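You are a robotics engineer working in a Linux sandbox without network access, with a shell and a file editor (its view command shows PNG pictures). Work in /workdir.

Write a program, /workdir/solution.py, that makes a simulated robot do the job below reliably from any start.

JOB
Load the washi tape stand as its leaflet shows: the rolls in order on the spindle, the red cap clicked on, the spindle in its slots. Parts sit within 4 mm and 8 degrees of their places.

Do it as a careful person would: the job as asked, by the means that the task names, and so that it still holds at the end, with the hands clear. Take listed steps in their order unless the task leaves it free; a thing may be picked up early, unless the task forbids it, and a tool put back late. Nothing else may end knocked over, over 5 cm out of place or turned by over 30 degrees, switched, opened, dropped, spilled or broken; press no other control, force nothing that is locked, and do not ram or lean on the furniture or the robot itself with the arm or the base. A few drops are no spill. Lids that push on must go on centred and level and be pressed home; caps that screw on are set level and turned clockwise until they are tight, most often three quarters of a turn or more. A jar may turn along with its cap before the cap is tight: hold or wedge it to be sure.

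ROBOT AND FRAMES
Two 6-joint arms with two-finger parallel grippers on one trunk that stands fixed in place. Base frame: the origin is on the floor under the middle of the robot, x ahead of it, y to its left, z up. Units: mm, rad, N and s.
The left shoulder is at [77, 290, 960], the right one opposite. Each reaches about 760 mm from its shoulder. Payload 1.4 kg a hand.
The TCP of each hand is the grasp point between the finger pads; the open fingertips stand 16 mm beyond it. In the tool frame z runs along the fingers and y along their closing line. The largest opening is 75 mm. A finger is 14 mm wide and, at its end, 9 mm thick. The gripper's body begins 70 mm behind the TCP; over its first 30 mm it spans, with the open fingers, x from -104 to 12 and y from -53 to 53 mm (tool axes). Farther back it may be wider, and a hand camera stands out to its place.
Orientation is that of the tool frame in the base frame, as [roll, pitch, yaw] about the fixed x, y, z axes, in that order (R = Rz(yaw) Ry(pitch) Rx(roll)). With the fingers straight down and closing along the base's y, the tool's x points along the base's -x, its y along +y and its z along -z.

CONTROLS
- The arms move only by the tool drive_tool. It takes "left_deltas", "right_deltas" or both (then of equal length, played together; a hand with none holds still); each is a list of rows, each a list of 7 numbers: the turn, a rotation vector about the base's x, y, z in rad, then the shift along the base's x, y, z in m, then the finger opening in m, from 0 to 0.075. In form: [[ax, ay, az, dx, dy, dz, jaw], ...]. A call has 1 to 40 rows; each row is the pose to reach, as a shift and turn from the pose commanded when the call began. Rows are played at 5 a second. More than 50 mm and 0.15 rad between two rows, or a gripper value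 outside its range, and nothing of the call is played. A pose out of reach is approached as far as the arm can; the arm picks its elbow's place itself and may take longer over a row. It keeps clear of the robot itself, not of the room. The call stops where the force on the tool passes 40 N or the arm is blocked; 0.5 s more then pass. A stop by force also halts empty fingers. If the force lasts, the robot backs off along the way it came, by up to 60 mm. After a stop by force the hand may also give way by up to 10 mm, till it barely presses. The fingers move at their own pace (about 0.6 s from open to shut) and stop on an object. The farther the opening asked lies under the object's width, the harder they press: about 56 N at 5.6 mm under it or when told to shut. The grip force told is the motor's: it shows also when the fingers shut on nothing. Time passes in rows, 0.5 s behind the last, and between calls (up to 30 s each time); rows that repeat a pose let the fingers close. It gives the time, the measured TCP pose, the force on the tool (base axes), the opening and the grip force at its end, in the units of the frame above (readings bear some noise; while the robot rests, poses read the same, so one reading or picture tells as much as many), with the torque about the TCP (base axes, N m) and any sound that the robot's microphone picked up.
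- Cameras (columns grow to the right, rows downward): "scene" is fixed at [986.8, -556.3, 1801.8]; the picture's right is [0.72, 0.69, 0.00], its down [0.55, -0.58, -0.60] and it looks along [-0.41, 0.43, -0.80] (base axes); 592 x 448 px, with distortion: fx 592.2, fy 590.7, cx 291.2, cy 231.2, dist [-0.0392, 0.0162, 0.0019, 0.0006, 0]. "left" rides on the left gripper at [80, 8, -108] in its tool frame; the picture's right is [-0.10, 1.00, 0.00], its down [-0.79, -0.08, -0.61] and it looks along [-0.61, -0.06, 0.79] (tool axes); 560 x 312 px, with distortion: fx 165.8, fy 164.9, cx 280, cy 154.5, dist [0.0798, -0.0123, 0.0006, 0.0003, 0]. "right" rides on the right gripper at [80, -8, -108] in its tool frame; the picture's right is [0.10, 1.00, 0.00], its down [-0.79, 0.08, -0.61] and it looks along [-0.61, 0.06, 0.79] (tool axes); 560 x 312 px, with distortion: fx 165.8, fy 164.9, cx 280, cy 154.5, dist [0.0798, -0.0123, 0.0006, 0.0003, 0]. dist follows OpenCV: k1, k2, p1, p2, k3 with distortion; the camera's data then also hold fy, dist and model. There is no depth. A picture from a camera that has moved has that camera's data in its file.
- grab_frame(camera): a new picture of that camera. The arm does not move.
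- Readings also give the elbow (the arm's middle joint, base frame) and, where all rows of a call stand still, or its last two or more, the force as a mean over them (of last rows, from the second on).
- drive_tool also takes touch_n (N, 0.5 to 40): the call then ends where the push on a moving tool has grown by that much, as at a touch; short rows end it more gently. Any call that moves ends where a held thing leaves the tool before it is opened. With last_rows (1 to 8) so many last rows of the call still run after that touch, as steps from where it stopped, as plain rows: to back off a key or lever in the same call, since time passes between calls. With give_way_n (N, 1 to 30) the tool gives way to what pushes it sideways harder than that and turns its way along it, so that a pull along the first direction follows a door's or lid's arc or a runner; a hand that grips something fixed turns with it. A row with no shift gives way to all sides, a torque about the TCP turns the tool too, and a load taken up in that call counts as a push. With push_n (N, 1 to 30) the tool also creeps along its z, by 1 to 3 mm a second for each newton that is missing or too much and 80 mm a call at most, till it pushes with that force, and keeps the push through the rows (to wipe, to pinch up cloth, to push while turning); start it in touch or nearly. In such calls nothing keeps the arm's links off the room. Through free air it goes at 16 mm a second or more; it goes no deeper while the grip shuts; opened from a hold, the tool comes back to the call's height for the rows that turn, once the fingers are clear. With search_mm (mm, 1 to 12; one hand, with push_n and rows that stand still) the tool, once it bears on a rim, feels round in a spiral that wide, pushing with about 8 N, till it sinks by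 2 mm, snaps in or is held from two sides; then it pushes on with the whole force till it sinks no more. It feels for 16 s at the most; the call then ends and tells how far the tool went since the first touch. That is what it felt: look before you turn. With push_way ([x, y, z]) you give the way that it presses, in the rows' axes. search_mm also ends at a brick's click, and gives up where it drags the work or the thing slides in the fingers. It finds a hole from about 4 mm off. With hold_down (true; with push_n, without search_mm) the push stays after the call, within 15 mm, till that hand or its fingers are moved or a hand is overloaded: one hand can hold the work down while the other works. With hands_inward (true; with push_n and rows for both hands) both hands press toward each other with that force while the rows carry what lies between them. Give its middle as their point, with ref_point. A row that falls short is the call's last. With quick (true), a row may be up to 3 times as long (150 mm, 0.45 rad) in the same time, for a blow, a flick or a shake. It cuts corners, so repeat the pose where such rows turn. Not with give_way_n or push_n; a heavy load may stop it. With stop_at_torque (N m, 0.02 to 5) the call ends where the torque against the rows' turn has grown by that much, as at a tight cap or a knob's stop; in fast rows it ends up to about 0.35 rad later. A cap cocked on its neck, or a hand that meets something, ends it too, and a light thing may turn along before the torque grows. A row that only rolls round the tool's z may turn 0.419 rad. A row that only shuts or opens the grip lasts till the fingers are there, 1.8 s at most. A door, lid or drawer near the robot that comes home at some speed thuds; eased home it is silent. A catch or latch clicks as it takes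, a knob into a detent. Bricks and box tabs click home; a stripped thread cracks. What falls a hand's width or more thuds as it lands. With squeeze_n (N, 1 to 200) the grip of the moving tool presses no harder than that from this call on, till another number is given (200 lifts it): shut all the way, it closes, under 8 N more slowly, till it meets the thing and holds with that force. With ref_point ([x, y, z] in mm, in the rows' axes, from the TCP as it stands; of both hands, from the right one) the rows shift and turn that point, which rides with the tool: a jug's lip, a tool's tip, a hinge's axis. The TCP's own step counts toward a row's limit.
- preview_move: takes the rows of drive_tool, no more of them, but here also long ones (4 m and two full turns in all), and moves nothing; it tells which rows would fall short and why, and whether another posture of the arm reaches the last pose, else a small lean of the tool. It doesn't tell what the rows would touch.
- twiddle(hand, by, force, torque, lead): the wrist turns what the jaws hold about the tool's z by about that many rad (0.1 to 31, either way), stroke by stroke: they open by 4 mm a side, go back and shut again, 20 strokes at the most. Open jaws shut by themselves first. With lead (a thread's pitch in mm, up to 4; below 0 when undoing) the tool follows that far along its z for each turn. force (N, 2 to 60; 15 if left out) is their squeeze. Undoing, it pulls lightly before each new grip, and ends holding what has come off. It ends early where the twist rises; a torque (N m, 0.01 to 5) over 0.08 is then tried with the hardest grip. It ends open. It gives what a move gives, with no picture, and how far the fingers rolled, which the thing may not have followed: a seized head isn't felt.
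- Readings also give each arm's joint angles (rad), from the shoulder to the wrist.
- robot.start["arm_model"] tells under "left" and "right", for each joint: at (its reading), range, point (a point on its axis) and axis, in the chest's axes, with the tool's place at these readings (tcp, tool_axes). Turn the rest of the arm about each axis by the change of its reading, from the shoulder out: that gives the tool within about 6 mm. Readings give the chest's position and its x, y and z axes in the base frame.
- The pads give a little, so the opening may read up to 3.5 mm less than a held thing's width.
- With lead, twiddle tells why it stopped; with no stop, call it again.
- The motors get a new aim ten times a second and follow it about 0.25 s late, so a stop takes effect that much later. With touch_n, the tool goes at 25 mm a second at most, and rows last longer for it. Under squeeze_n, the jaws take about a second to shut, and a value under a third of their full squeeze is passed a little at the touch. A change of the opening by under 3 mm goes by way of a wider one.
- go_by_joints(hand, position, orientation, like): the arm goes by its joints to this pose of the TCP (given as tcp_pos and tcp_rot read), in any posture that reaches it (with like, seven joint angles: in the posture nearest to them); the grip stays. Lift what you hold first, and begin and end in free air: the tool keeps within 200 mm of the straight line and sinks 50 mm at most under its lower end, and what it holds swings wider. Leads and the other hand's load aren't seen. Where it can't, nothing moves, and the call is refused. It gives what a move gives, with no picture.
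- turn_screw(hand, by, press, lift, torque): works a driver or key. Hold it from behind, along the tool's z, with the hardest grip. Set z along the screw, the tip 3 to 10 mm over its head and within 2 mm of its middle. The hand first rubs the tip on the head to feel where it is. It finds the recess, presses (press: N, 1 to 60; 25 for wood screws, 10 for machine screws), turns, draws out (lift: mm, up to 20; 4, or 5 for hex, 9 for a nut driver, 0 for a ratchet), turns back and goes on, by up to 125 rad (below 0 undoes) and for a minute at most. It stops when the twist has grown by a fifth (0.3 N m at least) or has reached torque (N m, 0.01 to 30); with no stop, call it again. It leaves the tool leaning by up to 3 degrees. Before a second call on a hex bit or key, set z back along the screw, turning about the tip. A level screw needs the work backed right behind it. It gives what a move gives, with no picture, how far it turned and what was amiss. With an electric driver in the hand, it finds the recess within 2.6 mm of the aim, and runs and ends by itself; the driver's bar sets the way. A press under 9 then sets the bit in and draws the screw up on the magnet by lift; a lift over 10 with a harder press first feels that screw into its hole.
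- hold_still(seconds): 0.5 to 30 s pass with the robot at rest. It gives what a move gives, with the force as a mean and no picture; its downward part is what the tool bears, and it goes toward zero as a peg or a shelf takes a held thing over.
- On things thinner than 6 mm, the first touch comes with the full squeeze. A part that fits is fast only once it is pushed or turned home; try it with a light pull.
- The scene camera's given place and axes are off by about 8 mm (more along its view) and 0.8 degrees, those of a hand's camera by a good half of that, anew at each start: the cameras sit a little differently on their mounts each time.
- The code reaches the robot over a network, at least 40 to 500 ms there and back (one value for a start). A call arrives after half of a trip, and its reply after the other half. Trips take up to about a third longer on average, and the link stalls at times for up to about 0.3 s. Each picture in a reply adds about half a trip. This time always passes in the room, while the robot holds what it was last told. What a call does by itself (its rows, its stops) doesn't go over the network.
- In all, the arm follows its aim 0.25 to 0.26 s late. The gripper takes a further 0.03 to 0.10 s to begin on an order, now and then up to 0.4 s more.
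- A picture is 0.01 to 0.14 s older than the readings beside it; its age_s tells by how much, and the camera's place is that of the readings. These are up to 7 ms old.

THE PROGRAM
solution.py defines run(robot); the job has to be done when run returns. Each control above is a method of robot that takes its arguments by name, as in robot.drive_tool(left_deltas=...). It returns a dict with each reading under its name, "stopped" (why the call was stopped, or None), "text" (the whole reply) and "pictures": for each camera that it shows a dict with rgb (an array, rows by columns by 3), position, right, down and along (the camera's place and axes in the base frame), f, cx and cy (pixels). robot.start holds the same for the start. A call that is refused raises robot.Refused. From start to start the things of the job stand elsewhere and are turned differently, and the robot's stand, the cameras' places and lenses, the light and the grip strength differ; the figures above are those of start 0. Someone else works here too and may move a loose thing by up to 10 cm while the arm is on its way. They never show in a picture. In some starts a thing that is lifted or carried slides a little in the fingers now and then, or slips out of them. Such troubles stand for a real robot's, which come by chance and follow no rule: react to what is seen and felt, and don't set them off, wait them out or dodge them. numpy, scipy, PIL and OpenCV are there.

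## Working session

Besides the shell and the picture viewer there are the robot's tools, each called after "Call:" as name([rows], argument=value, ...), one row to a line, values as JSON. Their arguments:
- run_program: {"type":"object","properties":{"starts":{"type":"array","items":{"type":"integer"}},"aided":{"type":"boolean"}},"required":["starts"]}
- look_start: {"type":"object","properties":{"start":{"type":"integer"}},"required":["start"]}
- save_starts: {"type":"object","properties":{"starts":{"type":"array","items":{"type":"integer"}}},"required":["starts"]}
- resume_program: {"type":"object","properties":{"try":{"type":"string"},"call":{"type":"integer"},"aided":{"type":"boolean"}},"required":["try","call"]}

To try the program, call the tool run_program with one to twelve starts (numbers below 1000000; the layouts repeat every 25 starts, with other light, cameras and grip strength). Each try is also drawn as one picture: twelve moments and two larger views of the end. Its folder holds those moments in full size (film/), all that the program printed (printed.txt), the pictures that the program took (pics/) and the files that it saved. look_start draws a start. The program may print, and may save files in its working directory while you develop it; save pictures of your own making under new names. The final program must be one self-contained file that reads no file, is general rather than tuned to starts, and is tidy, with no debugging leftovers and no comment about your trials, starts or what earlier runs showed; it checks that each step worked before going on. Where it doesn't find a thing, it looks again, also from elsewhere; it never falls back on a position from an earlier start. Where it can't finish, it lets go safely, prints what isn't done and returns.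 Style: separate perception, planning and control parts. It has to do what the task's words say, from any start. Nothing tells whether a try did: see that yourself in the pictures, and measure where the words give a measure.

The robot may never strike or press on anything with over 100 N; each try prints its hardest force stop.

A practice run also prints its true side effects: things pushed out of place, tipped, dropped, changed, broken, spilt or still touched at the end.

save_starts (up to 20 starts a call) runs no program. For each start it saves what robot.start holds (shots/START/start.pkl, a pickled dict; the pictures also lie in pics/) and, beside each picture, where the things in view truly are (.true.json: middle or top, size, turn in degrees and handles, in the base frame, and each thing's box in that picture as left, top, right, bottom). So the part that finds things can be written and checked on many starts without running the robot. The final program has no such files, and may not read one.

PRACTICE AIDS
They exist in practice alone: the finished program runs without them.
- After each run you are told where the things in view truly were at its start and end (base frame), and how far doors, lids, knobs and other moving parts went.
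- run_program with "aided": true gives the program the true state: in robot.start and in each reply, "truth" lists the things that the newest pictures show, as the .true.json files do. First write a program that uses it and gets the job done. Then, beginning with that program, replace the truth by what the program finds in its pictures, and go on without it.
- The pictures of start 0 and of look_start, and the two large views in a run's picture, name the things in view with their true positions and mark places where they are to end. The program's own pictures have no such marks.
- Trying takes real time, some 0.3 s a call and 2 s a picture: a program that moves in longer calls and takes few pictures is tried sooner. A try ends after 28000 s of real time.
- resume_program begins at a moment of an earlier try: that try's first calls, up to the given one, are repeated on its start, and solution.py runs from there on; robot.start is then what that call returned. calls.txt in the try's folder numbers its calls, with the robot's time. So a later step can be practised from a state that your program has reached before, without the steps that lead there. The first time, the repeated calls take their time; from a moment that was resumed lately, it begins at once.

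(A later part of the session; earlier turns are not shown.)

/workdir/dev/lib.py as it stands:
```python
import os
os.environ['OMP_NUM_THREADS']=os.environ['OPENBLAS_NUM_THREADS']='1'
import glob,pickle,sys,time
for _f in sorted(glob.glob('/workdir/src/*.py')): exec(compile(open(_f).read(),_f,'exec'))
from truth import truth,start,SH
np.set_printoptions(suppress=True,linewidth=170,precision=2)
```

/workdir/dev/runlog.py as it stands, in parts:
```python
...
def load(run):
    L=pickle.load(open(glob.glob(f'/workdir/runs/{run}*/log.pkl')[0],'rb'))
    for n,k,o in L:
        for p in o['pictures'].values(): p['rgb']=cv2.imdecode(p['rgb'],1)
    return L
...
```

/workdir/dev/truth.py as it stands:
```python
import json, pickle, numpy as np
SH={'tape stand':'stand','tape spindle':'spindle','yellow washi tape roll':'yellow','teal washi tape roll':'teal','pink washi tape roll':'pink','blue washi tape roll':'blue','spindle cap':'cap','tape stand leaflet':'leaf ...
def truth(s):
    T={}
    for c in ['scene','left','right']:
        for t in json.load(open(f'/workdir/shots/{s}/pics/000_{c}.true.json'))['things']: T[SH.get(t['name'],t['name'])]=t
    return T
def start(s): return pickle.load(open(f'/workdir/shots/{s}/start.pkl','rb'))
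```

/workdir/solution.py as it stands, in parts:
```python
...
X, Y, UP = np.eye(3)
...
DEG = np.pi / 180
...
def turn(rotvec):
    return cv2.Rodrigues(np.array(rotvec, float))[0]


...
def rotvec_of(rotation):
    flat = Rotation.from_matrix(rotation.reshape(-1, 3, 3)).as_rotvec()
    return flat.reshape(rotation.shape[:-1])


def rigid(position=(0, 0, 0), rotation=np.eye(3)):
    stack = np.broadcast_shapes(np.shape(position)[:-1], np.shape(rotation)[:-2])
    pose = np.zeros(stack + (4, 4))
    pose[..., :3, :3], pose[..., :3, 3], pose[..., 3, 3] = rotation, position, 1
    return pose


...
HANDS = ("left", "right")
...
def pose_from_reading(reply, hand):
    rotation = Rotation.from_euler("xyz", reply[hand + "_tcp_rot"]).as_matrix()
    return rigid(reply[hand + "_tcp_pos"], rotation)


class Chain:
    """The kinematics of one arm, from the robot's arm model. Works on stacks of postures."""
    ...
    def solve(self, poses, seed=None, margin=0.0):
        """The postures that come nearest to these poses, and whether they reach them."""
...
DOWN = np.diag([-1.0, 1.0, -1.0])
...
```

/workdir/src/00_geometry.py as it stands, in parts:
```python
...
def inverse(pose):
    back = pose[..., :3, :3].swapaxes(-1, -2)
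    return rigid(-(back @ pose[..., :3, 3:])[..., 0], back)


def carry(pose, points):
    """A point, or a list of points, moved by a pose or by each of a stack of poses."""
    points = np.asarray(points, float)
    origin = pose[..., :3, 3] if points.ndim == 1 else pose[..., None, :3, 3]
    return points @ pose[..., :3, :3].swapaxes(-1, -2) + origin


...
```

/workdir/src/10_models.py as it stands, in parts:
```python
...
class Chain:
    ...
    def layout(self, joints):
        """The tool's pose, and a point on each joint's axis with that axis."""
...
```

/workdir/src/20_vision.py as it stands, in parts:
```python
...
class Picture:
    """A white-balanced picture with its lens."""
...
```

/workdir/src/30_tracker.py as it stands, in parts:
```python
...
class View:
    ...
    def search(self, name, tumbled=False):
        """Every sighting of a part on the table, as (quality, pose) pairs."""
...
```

Call:
run_program(starts=[16,3,7,12], aided=true)

```text
start 16: the program ran to its end; ended at 34 s after 9 calls; force stops 0; side effects: none; picture: runs/009_start16/film.png
truly, at the start (base frame, mm): tape stand middle [596.0, 31.0, 761.0], turned 178.0 degrees; tape spindle middle [394.0, 75.0, 783.0], turned 89.0 degrees; yellow washi tape roll middle [347.0, -34.0, 737.0], turned -29.0 degrees; teal washi tape roll middle [468.0, -60.0, 742.0], turned 36.0 degrees; pink washi tape roll middle [497.0, 112.0, 737.0], turned 148.0 degrees; blue washi tape roll middle [362.0, 155.0, 740.0], turned 146.0 degrees; spindle cap middle [278.0, 80.0, 739.0], turned -86.0 degrees; tape stand leaflet middle [761.0, 178.0, 863.0], turned -43.0 degrees; carousel knob middle [636.0, -276.0, 743.0], turned -45.0 degrees
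truly, at the end (base frame, mm): tape stand middle [596.0, 31.0, 761.0], turned 178.0 degrees; tape spindle middle [394.0, 75.0, 783.0], turned 89.0 degrees; yellow washi tape roll middle [408.0, -93.0, 737.0], turned -40.0 degrees; teal washi tape roll middle [468.0, -60.0, 742.0], turned 36.0 degrees; pink washi tape roll middle [497.0, 112.0, 737.0], turned 148.0 degrees; blue washi tape roll middle [362.0, 155.0, 740.0], turned 146.0 degrees; carousel knob middle [636.0, -276.0, 743.0], turned -45.0 degrees; carousel turntable middle [764.0, -177.0, 786.0], turned -25.0 degrees
EXC Setback('missed yellow') ^^^^^^^
  File "solution.py", line 1560, in run
    job.thread(name)
    ~~~~~~~~~~^^^^^^
  File "solution.py", line 1511, in thread
    self.pick(name, choice)
    ~~~~~~~~~^^^^^^^^^^^^^^
  File "solution.py", line 1481, in pick
    raise Setback(f"missed {name}")
<run_path>.Setback: missed yellow

calls 10 pics 2 real 47 cpu 14 t 34.1

start 3: the program ran to its end; ended at 143 s after 70 calls; force stops 0; side effects: none; picture: runs/009_start3/film.png
truly, at the start (base frame, mm): tape stand middle [525.0, 16.0, 761.0], turned -44.0 degrees; tape spindle middle [502.0, 186.0, 783.0], turned -69.0 degrees; yellow washi tape roll middle [405.0, 209.0, 737.0], turned -1.0 degrees; teal washi tape roll middle [383.0, 41.0, 742.0], turned 175.0 degrees; pink washi tape roll middle [326.0, 107.0, 737.0], turned 78.0 degrees; blue washi tape roll middle [261.0, 186.0, 740.0], turned 77.0 degrees; spindle cap middle [341.0, 260.0, 739.0], turned -136.0 degrees; tape stand leaflet middle [653.0, 333.0, 863.0], turned -45.0 degrees; carousel knob middle [601.0, -170.0, 743.0], turned -45.0 degrees
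truly, at the end (base frame, mm): tape stand middle [525.0, 16.0, 761.0], turned -44.0 degrees; tape spindle middle [502.0, 186.0, 783.0], turned -69.0 degrees; yellow washi tape roll middle [502.0, 186.0, 755.0], turned -1.0 degrees; teal washi tape roll middle [502.0, 187.0, 775.0], turned -156.0 degrees; pink washi tape roll middle [502.0, 185.0, 795.0], turned 98.0 degrees; blue washi tape roll middle [261.0, 186.0, 740.0], turned 77.0 degrees; spindle cap middle [341.0, 260.0, 739.0], turned -136.0 degrees; tape stand leaflet middle [653.0, 333.0, 863.0], turned -45.0 degrees; carousel knob middle [601.0, -170.0, 743.0], turned -45.0 degrees
EXC Setback('the left arm stopped: left hand out of reach, approached as far as the arm can') (np.array(poses), **options)
    ~~~~~~~~~~^^^^^^^^^^^^^^^^^^^^^^^^^^^^
  File "solution.py", line 1351, in _send
    raise Setback(f"the {self.hand} arm stopped: {reply['stopped'] or fell_short[0]}")
<run_path>.Setback: the left arm stopped: left hand out of reach, approached as far as the arm can

calls 71 pics 26 real 187 cpu 36 t 142.9

start 7: the program ran to its end; ended at 203 s after 89 calls; force stops 0; side effects: none; picture: runs/009_start7/film.png
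truly, at the start (base frame, mm): tape stand middle [473.0, -34.0, 761.0], turned -90.0 degrees; tape spindle middle [466.0, 112.0, 783.0], turned 179.0 degrees; yellow washi tape roll middle [379.0, -153.0, 737.0], turned 113.0 degrees; teal washi tape roll middle [574.0, -151.0, 742.0], turned 85.0 degrees; pink washi tape roll middle [555.0, 107.0, 737.0], turned -99.0 degrees; blue washi tape roll middle [426.0, 197.0, 740.0], turned -47.0 degrees; spindle cap middle [382.0, 77.0, 739.0], turned 88.0 degrees; carousel knob middle [405.0, -295.0, 743.0], turned -90.0 degrees; bearing ring middle [400.0, -375.0, 734.0], turned -90.0 degrees; carousel turntable middle [565.0, -315.0, 786.0], turned -70.0 degrees
truly, at the end (base frame, mm): tape stand middle [473.0, -34.0, 761.0], turned -90.0 degrees; tape spindle middle [466.0, 112.0, 783.0], turned 179.0 degrees; yellow washi tape roll middle [467.0, 113.0, 755.0], turned 133.0 degrees; teal washi tape roll middle [466.0, 113.0, 775.0], turned 113.0 degrees; pink washi tape roll middle [467.0, 112.0, 795.0], turned -88.0 degrees; blue washi tape roll middle [370.0, 218.0, 740.0], turned -50.0 degrees; spindle cap middle [382.0, 77.0, 739.0], turned 88.0 degrees; carousel knob middle [405.0, -295.0, 743.0], turned -90.0 degrees; bearing ring middle [400.0, -375.0, 734.0], turned -90.0 degrees; carousel turntable middle [565.0, -315.0, 786.0], turned -70.0 degrees; carousel foot middle [480.0, -510.0, 805.0], turned -90.0 degrees; tape stand leaflet middle [795.0, 6.0, 863.0], turned -88.0 degrees
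EXC Setback('missed blue') ^^^^^^^^^
  File "solution.py", line 1560, in run
    job.thread(name)
    ~~~~~~~~~~^^^^^^
  File "solution.py", line 1511, in thread
    self.pick(name, choice)
    ~~~~~~~~~^^^^^^^^^^^^^^
  File "solution.py", line 1481, in pick
    raise Setback(f"missed {name}")
<run_path>.Setback: missed blue

calls 90 pics 29 real 254 cpu 45 t 202.6

start 12: the program ran to its end; ended at 227 s after 113 calls; force stops 0; side effects: none; picture: runs/009_start12/film.png
truly, at the start (base frame, mm): tape stand middle [481.0, -42.0, 761.0], turned -45.0 degrees; tape spindle middle [371.0, 80.0, 783.0], turned 100.0 degrees; yellow washi tape roll middle [645.0, -55.0, 737.0], turned 106.0 degrees; teal washi tape roll middle [586.0, -115.0, 742.0], turned -157.0 degrees; pink washi tape roll middle [522.0, 184.0, 737.0], turned 108.0 degrees; blue washi tape roll middle [567.0, 79.0, 740.0], turned -30.0 degrees; spindle cap middle [444.0, -137.0, 739.0], turned -100.0 degrees
truly, at the end (base frame, mm): tape stand middle [481.0, -42.0, 761.0], turned -45.0 degrees; tape spindle middle [371.0, 80.0, 783.0], turned 100.0 degrees; yellow washi tape roll middle [372.0, 80.0, 755.0], turned 125.0 degrees; teal washi tape roll middle [371.0, 81.0, 775.0], turned -107.0 degrees; pink washi tape roll middle [372.0, 81.0, 795.0], turned 89.0 degrees; blue washi tape roll middle [372.0, 80.0, 813.0], turned -32.0 degrees; spindle cap middle [527.0, -170.0, 739.0], turned -100.0 degrees; carousel knob middle [636.0, -276.0, 743.0], turned -45.0 degrees; bearing ring middle [689.0, -336.0, 734.0], turned -45.0 degrees; carousel turntable middle [764.0, -177.0, 786.0], turned -25.0 degrees; tape stand leaflet middle [734.0, 214.0, 863.0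], turned -50.0 degrees
EXC Setback('cap not seen') ^^^^^^
  File "solution.py", line 1560, in run
    job.thread(name)
    ~~~~~~~~~~^^^^^^
  File "solution.py", line 1511, in thread
    self.pick(name, choice)
    ~~~~~~~~~^^^^^^^^^^^^^^
  File "solution.py", line 1474, in pick
    raise Setback(f"{name} not seen")
<run_path>.Setback: cap not seen

calls 114 pics 37 real 287 cpu 48 t 227.0
```

```bash
cd /workdir; tail -n +26 runs/009_start16/trace.txt | cut -c1-200 | head -12; grep -B8 -A1 SETBACK runs/009_start7/trace.txt | cut -c1-200;  grep -B5 -A1 SETBACK runs/009_start3/trace.txt | cut -c1-400
```

```text
[1]   travel right 2 [ 261. -299. 1011.] miss [0.2 0.6 0.6] [-0.2 -0.6 -0.2] F [-0.5, -0.1, 0.3]
[2]   travel left 3 [345. -26. 789.] miss [-1.4  3.9 -2. ] [0.7 0.4 0. ] F [-0.6, 0.7, -0.2]
[3]   look left  st54 sp89 ye97 te87
[6]   settle miss [-0.2  0.5  0.4] [ 0.   0.2 -0. ] F [-0.2, 0.3, 0.2] fr [ 9. 22. 15. 19. 15. 13.] sag [ 2.  0. -5.  0.  3.  1.]
[7]   look left  st71 sp96 ye96 te93
[8]   glide miss [-1.   0.1  0.7] [-0.   0.  -0.1] F [-1.0, 1.9, -0.7]
[9]   jaw 0 0.0 37.6
[9] SETBACK missed yellow
[9] Traceback (most recent call last):
  File "solution.py", line 1615, in run
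    try: _real_run(_Robot(robot))
         ~~~~~~~~~^^^^^^^^^^^^^^^
[81]   look left  st65 sp76 ca99 ye22!0.1 te66 pi95 bl95
[81] PLAN blue 0.3 left 28 [419. 205. 730.]
[82]   travel left 3 [411. 204. 791.] miss [-4.3 -0.8 -1.8] [ 0.2  0.9 -0.1] F [-0.2, 0.3, -0.5]
[83]   look left  st75 sp81!0.1 ca93 ye73 te93 pi94 bl89
[86]   settle miss [-0.9  0.4  0.2] [ 0.1  0.  -0. ] F [-0.6, 0.4, -0.7] fr [ 8. 23. 14. 20. 15. 14.] sag [ 1.  1. -6. -1.  2.  2.]
[87]   look left  st52 sp80!0.1 ca96 ye74 te88 pi71 bl90
[88]   glide miss [-0.7  0.5 -0.8] [0.2 0.3 0.1] F [0.1, 0.4, -0.1]
[89]   jaw 0 0.1 36.5
[89] SETBACK missed blue
[89] Traceback (most recent call last):
[65]   travel left 2 [244. 183. 794.] miss [0.1 0.4 0.4] [-0.1  0.1  0.2] F [-0.5, 0.8, -0.8]
[66]   look left  ca97 bl94
[68]   settle miss [-0.6  0.5 -0.4] [-0.1  0.1  0. ] F [-0.5, 1.6, -1.0] fr [ 8. 21. 13. 18. 15. 12.] sag [ 1. -1. -6.  2.  2.  0.]
[69]   look left  ca97 bl93
[70]    ODD drive_tool None {'left hand out of reach, approached as far as the arm can': "row 2 (row 2: the arm would meet the robot's body; short by 6.0 mm and 0.0 rad)"}
[70] SETBACK the left arm stopped: left hand out of reach, approached as far as the arm can
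[70] Traceback (most recent call last):
```

```bash
cd /workdir && cat src/00*.py src/10*.py src/20*.py src/30*.py src/40*.py > solution.py && cat >> solution.py <<'E'

import pickle
def run(robot):
    st=robot.start; out=[]; rng=np.random.default_rng(0)
    for hand in HANDS:
        ch=Chain(st,hand); c=pose_from_reading(st,hand); sy=1 if hand=='left' else -1
        for k in range(70):
            tilt=rng.uniform(0,50)*DEG; y=sy*rng.uniform(-60,400); z=rng.choice([750,750,800,860,930])
            az=np.arctan2(y-300*sy,220)+rng.uniform(-.7,.7)
            P=np.array([rigid((x,y,z),turn(az*UP)@turn(-tilt*Y)@DOWN) for x in np.arange(370,170,-5)])
            q,ok=ch.solve(P)
            if not ok[0]: continue
            rows=np.column_stack([rotvec_of(P[:,:3,:3]@c[:3,:3].T),(P[:,:3,3]-c[:3,3])/1000,np.full(len(P),.075)])
            try: o=robot.preview_move(**{hand+'_deltas':rows.tolist()})
            except robot.Refused as e: print('ref',e); continue
            out.append((hand,P,ok,{a:b for a,b in o.items() if a!='pictures'}))
    pickle.dump(out,open('probe.pkl','wb')); print(out[0][3]); print(out[5][3]['text'][:900])
E
```

```text
(no output)
```

Call:
run_program(starts=[3])

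```text
start 3: the program ran to its end; ended at 13 s after 140 calls; force stops 0; side effects: none; picture: runs/010_start3/film.png
truly, at the start (base frame, mm): tape stand middle [525.0, 16.0, 761.0], turned -44.0 degrees; tape spindle middle [502.0, 186.0, 783.0], turned -69.0 degrees; yellow washi tape roll middle [405.0, 209.0, 737.0], turned -1.0 degrees; teal washi tape roll middle [383.0, 41.0, 742.0], turned 175.0 degrees; pink washi tape roll middle [326.0, 107.0, 737.0], turned 78.0 degrees; blue washi tape roll middle [261.0, 186.0, 740.0], turned 77.0 degrees; spindle cap middle [341.0, 260.0, 739.0], turned -136.0 degrees; tape stand leaflet middle [653.0, 333.0, 863.0], turned -45.0 degrees; carousel knob middle [601.0, -170.0, 743.0], turned -45.0 degrees
truly, at the end (base frame, mm): tape stand middle [525.0, 16.0, 761.0], turned -44.0 degrees; tape spindle middle [502.0, 186.0, 783.0], turned -69.0 degrees; yellow washi tape roll middle [405.0, 209.0, 737.0], turned -1.0 degrees; teal washi tape roll middle [383.0, 41.0, 742.0], turned 175.0 degrees; pink washi tape roll middle [326.0, 107.0, 737.0], turned 78.0 degrees; blue washi tape roll middle [261.0, 186.0, 740.0], turned 77.0 degrees; spindle cap middle [341.0, 260.0, 739.0], turned -136.0 degrees; tape stand leaflet middle [653.0, 333.0, 863.0], turned -45.0 degrees; carousel knob middle [601.0, -170.0, 743.0], turned -45.0 degrees
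{'stopped': None, 'text': "left hand would fall short: row 30, 31, 32, 33, 34, 35, 36, 37, 38, 39, 40 (row 30: the arm would meet the robot's body; short by 6.0 mm and 0.0 rad; no clear posture reaches the last pose from here)", 'left hand would fall short': "row 30, 31, 32, 33, 34, 35, 36, 37, 38, 39, 40 (row 30: the arm would meet the robot's body; short by 6.0 mm and 0.0 rad; no clear posture reaches the last pose from here)"}
every row is in reach
```

```bash
cd /workdir/dev && cat > t_probe.py <<'E'
from lib import *
import re
out=pickle.load(open('../runs/010_start3/probe.pkl','rb')); st=start(3); rows=[]
for hand,P,ok,o in out:
    ch=Chain(st,hand); t=o['text']; m=re.search(r'fall short: row (\d+).*?\(row \d+: ([^;]*);',t)
    k=int(m.group(1))-1 if m else 39; why=m.group(2)[-12:] if m else '-'
    M=inverse(pose_from_reading(st,hand))@Picture(st['pictures'][hand]).given_pose
    q=ch.solve(P[k])[0]; _,pts,_=ch.layout(q); s=[1,1 if hand=='left' else -1,1]
    rows.append((why,hand[0],k,(P[k][:3,3]*s).round(),((P[k]@M)[:3,3]*s).round(),(carry(P[k],(-44,0,-167))*s).round(),(pts[3]*s).round(),q))
for r in sorted(rows,key=lambda r:(r[0],r[4][2])):
    if r[0]!='-' and r[1]=='l' or (r[0]=='-' and r[4][0]<135): print(*r)
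E
python3 t_probe.py | cut -c1-170
```

```text
- r 39 [175. 101. 930.] [ 67. 181. 937.] [  92.  156. 1071.] [  82.  202. 1127.] [ 1.35 -0.7   2.65  0.48  2.13  0.56]
- l 39 [175. 163. 860.] [ 68. 166. 943.] [ 173.  163. 1033.] [ 165.  173. 1105.] [ 0.88 -0.32  2.57  0.74  1.79  0.92]
- r 39 [175. 116. 930.] [ 59. 179. 956.] [ 105.  150. 1084.] [  94.  186. 1147.] [ 1.28 -0.61  2.54  0.67  2.08  0.68]
- r 39 [175. -20. 930.] [ 96.  83. 966.] [ 132.   30. 1089.] [ 121.   71. 1150.] [ 1.31 -0.09  2.2   0.43  1.84  0.36]
- r 39 [175.  -8. 930.] [ 59.  28. 989.] [ 139.    1. 1099.] [ 135.   18. 1170.] [1.31 0.09 1.93 0.87 1.98 1.01]
- r 39 [175. 136. 930.] [ 59. 168. 991.] [ 142.  143. 1099.] [ 132.  163. 1169.] [ 1.09 -0.45  2.38  0.92  1.91  0.82]
- r 39 [175. 391. 930.] [  67.  428. 1001.] [ 156.  396. 1102.] [ 147.  386. 1174.] [-0.78 -0.61  2.43  1.13  1.25 -1.02]
- r 39 [175. 210. 930.] [ 118.  309. 1001.] [ 165.  226. 1102.] [ 144.  240. 1171.] [ 0.62 -0.69  2.47  1.02  1.44 -0.35]
- l 39 [175. 359. 930.] [  73.  408. 1003.] [ 159.  365. 1102.] [ 147.  356. 1174.] [-0.58 -0.69  2.46  1.16  1.28 -0.93]
- l 39 [175. 206. 930.] [  78.  190. 1023.] [ 190.  209. 1102.] [ 183.  214. 1175.] [ 0.61 -0.48  2.37  1.14  1.7   0.85]
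- l 39 [175. 119. 930.] [  88.  161. 1024.] [ 192.  112. 1102.] [ 186.  120. 1174.] [ 0.96 -0.18  2.17  1.02  1.66  0.58]
- l 39 [175. 334. 930.] [ 108.  380. 1038.] [ 213.  314. 1097.] [ 213.  314. 1170.] [-0.09 -0.46  2.37  1.22  1.57 -0.59]
he other arm l 0 [370. -53. 750.] [246.  -1. 762.] [280. -21. 894.] [252.  20. 948.] [ 0.97  0.73  2.04 -0.38  2.03  0.45]
he other arm l 6 [340.  21. 750.] [261. 123. 789.] [298.  69. 910.] [266.  99. 969.] [ 0.77  0.55  2.29 -0.33  1.53 -0.06]
he other arm l 0 [370. -53. 750.] [307.  60. 790.] [336.  -0. 911.] [307.  31. 971.] [ 0.83  0.73  1.92 -0.12  1.47 -0.14]
he other arm l 0 [370.  31. 750.] [365. 144. 824.] [368.  48. 922.] [353.  59. 993.] [ 0.69  0.71  1.83  0.34  1.33 -0.74]
he other arm l 0 [370.  24. 750.] [273.  70. 832.] [367.  25. 923.] [353.  38. 994.] [0.73 0.74 1.76 0.38 1.67 0.35]
he other arm l 0 [370.  95. 750.] [350. 178. 854.] [381.  61. 919.] [379.  63. 992.] [ 0.64  0.76  1.74  0.61  1.54 -0.6 ]
he other arm l 26 [240.  59. 800.] [203. 175. 857.] [225.  96. 968.] [ 204.  122. 1033.] [ 0.89  0.15  2.5   0.02  1.43 -0.27]
he other arm l 3 [355.  73. 800.] [244. 123. 858.] [318.  86. 968.] [ 293.  108. 1034.] [0.69 0.38 2.18 0.12 1.73 0.3 ]
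he other arm l 0 [370. -30. 860.] [257.  42. 876.] [ 291.   14. 1007.] [ 259.   54. 1059.] [ 0.89  0.35  2.08 -0.07  1.85  0.27]
he other arm l 0 [370.  29. 860.] [296. 127. 916.] [ 342.   61. 1027.] [ 315.   84. 1092.] [ 0.7   0.35  1.94  0.35  1.5  -0.13]
he other arm l 0 [370.  31. 860.] [263.  92. 916.] [ 332.   49. 1027.] [ 307.   73. 1092.] [0.74 0.35 1.93 0.37 1.71 0.26]
he other arm l 0 [370.   8. 930.] [243.  51. 943.] [ 279.   33. 1075.] [ 248.   71. 1129.] [0.88 0.16 2.03 0.23 2.02 0.45]
he other arm l 0 [370. -33. 930.] [324.  92. 954.] [ 337.   43. 1082.] [ 301.   75. 1137.] [ 0.75  0.27  1.86  0.31  1.3  -0.3 ]
he other arm l 0 [370. -26. 860.] [379.  66. 958.] [ 370.  -51. 1031.] [ 366.  -47. 1104.] [ 0.85  0.82  1.14  1.1   1.5  -0.73]
he other arm l 0 [370. -24. 930.] [ 296.   58. 1007.] [ 362.  -17. 1102.] [ 346.   -0. 1172.] [0.81 0.57 1.28 0.97 1.59 0.05]
he other arm l 0 [370.  26. 930.] [ 290.   98. 1012.] [ 367.   28. 1103.] [ 352.   42. 1173.] [0.72 0.47 1.44 0.96 1.59 0.07]
he other arm l 0 [370.  64. 930.] [ 271.  104. 1013.] [ 368.   65. 1103.] [ 353.   76. 1174.] [0.65 0.38 1.55 0.95 1.66 0.33]
he shoulder) l 17 [285. 377. 750.] [177. 297. 758.] [209. 313. 891.] [163. 309. 943.] [-0.09  0.5   3.05 -1.2   2.02  0.42]
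robot's body l 16 [290. 318. 750.] [165. 364. 771.] [208. 343. 900.] [163. 330. 957.] [-0.28  0.34  3.05 -0.94  1.18 -0.43]
robot's body l 27 [235.  44. 750.] [189. 169. 771.] [201. 122. 900.] [169. 162. 953.] [ 0.9   0.42  2.77 -0.81  1.39 -0.18]
robot's body l 14 [300. 302. 750.] [182. 242. 777.] [233. 262. 904.] [194. 271. 966.] [ 0.21  0.28  2.93 -0.64  2.04  0.61]
robot's body l 13 [305. 360. 750.] [181. 314. 780.] [236. 329. 905.] [190. 322. 962.] [-0.17  0.3   2.95 -0.81  1.73  0.19]
robot's body l 12 [310. 161. 750.] [181. 186. 781.] [237. 170. 906.] [202. 196. 965.] [ 0.63  0.34  2.77 -0.61  1.89  0.4 ]
robot's body l 29 [225.  64. 750.] [224. 190. 799.] [221. 115. 915.] [200. 139. 981.] [ 0.86  0.33  2.61 -0.27  1.25 -0.57]
robot's body l 12 [310. 195. 750.] [187. 205. 805.] [267. 195. 917.] [237. 210. 983.] [ 0.47  0.29  2.67 -0.29  1.79  0.4 ]
robot's body l 23 [255. 213. 750.] [183. 311. 808.] [230. 243. 918.] [202. 252. 985.] [ 0.33  0.15  2.87 -0.3   1.33 -0.49]
robot's body l 28 [230. 144. 750.] [201. 261. 810.] [219. 178. 919.] [196. 195. 986.] [ 0.65  0.2   2.78 -0.23  1.31 -0.55]
robot's body l 20 [270. 360. 750.] [186. 278. 817.] [252. 340. 921.] [229. 335. 990.] [-0.21  0.18  2.77 -0.15  1.81  0.6 ]
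robot's body l 12 [310. 247. 800.] [184. 208. 830.] [240. 221. 955.] [ 205.  236. 1018.] [ 0.41 -0.03  2.8  -0.17  2.04  0.64]
robot's body l 11 [315. 365. 800.] [184. 378. 831.] [241. 368. 956.] [ 199.  352. 1014.] [-0.36 -0.04  2.84 -0.31  1.32 -0.31]
robot's body l 11 [315. 190. 800.] [186. 201. 839.] [251. 191. 960.] [ 216.  211. 1022.] [ 0.52  0.03  2.71 -0.17  1.86  0.41]
robot's body l 27 [235. 227. 750.] [179. 310. 840.] [241. 219. 922.] [230. 224. 995.] [ 0.42  0.19  2.71  0.06  1.48 -0.47]
robot's body l 15 [295.  86. 800.] [186. 152. 845.] [245. 112. 963.] [ 218.  140. 1025.] [ 0.79  0.17  2.52 -0.12  1.74  0.27]
robot's body l 25 [245. 248. 750.] [179. 314. 847.] [263. 233. 921.] [255. 236. 994.] [ 0.32  0.25  2.64  0.14  1.53 -0.38]
robot's body l 21 [265. 366. 800.] [184. 271. 850.] [235. 327. 965.] [ 206.  322. 1033.] [-0.15 -0.15  2.81  0.08  1.95  0.7 ]
robot's body l 12 [310. 381. 800.] [186. 368. 850.] [261. 373. 966.] [ 226.  360. 1028.] [-0.35 -0.01  2.71 -0.1   1.48 -0.15]
robot's body l 22 [260. 122. 750.] [174. 144. 852.] [291. 117. 920.] [287. 120. 993.] [0.67 0.47 2.27 0.33 1.61 0.51]
robot's body l 22 [260.  98. 750.] [174. 114. 853.] [294.  95. 919.] [291.  98. 993.] [0.72 0.52 2.19 0.39 1.61 0.63]
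robot's body l 20 [270. 136. 800.] [168. 197. 864.] [243. 150. 970.] [ 219.  169. 1037.] [0.69 0.06 2.58 0.07 1.66 0.2 ]
robot's body l 17 [285. 183. 800.] [168. 202. 864.] [255. 186. 970.] [ 230.  200. 1038.] [0.53 0.03 2.61 0.1  1.75 0.41]
robot's body l 28 [230. 395. 800.] [165. 296. 865.] [216. 370. 970.] [ 193.  359. 1039.] [-0.42 -0.2   2.8   0.19  1.82  0.59]
robot's body l 31 [215. 165. 800.] [103. 192. 871.] [195. 168. 972.] [ 179.  184. 1041.] [ 0.77 -0.11  2.72  0.22  1.78  0.57]
robot's body l 33 [205. 108. 860.] [173. 238. 875.] [ 178.  196. 1006.] [ 140.  229. 1060.] [ 0.73 -0.51  2.86  0.04  1.18 -0.39]
robot's body l 39 [175. 175. 860.] [ 43. 160. 882.] [  92.  160. 1011.] [  91.  164. 1084.] [ 1.34 -0.4   2.7   0.79  2.34  1.5 ]
robot's body l 33 [205. 248. 800.] [114. 263. 899.] [231. 247. 971.] [ 223.  249. 1044.] [ 0.3  -0.1   2.7   0.44  1.6   0.23]
robot's body l 35 [195. 392. 800.] [113. 357. 901.] [222. 406. 970.] [ 218.  403. 1043.] [-0.58 -0.03  2.64  0.45  1.56 -0.09]
robot's body l 39 [175.  95. 860.] [ 56. 128. 914.] [ 131.  104. 1027.] [ 124.  124. 1097.] [ 1.22 -0.21  2.52  0.54  2.01  0.95]
robot's body l 33 [205. 173. 860.] [159. 280. 928.] [ 194.  195. 1031.] [ 173.  212. 1099.] [ 0.67 -0.42  2.65  0.55  1.41 -0.4 ]
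robot's body l 36 [190. 306. 860.] [ 99. 378. 929.] [ 171.  319. 1031.] [ 150.  316. 1101.] [-0.17 -0.72  2.76  0.81  1.3  -0.73]
robot's body l 36 [190. 278. 860.] [ 87. 230. 933.] [ 174.  269. 1032.] [ 156.  274. 1103.] [ 0.26 -0.68  2.74  0.81  1.82  0.73]
robot's body l 24 [250. 359. 860.] [142. 328. 934.] [ 236.  354. 1032.] [ 212.  346. 1101.] [-0.3  -0.35  2.6   0.55  1.59  0.05]
robot's body l 33 [205. 399. 860.] [147. 303. 936.] [ 199.  387. 1032.] [ 181.  376. 1102.] [-0.56 -0.43  2.64  0.64  1.74  0.51]
robot's body l 34 [200. 263. 860.] [125. 335. 946.] [ 202.  261. 1033.] [ 187.  265. 1104.] [ 0.27 -0.49  2.66  0.75  1.47 -0.41]
robot's body l 31 [215. 232. 930.] [126. 330. 953.] [ 156.  290. 1082.] [ 112.  294. 1140.] [ 0.11 -0.97  2.66  0.81  1.14 -0.51]
robot's body l 27 [235. 272. 860.] [144. 288. 958.] [ 259.  270. 1031.] [ 250.  271. 1104.] [ 0.15 -0.2   2.48  0.74  1.58  0.06]
robot's body l 36 [190. 275. 860.] [106. 240. 959.] [ 214.  288. 1031.] [ 208.  288. 1104.] [ 0.08 -0.4   2.62  0.84  1.62  0.56]
robot's body l 39 [175. 170. 860.] [ 91. 195. 963.] [ 208.  164. 1029.] [ 205.  166. 1103.] [ 0.75 -0.18  2.47  0.79  1.6   0.55]
robot's body l 35 [195. 336. 930.] [ 69. 369. 967.] [ 130.  349. 1089.] [ 101.  329. 1154.] [-0.61 -0.97  2.6   1.02  1.12 -0.68]
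robot's body l 30 [220. 295. 860.] [139. 295. 968.] [ 263.  300. 1027.] [ 262.  300. 1101.] [ 0.   -0.15  2.46  0.83  1.57  0.11]
robot's body l 38 [180. 223. 930.] [117. 335. 969.] [ 145.  277. 1090.] [ 111.  286. 1154.] [ 0.27 -0.96  2.6   0.99  1.16 -0.62]
robot's body l 22 [260. 239. 930.] [147. 299. 974.] [ 207.  263. 1093.] [ 168.  273. 1154.] [ 0.25 -0.65  2.53  0.68  1.47 -0.15]
robot's body l 34 [200. 203. 930.] [ 119.  277. 1008.] [ 193.  209. 1102.] [ 174.  221. 1172.] [ 0.6  -0.53  2.4   0.96  1.55 -0.06]
```

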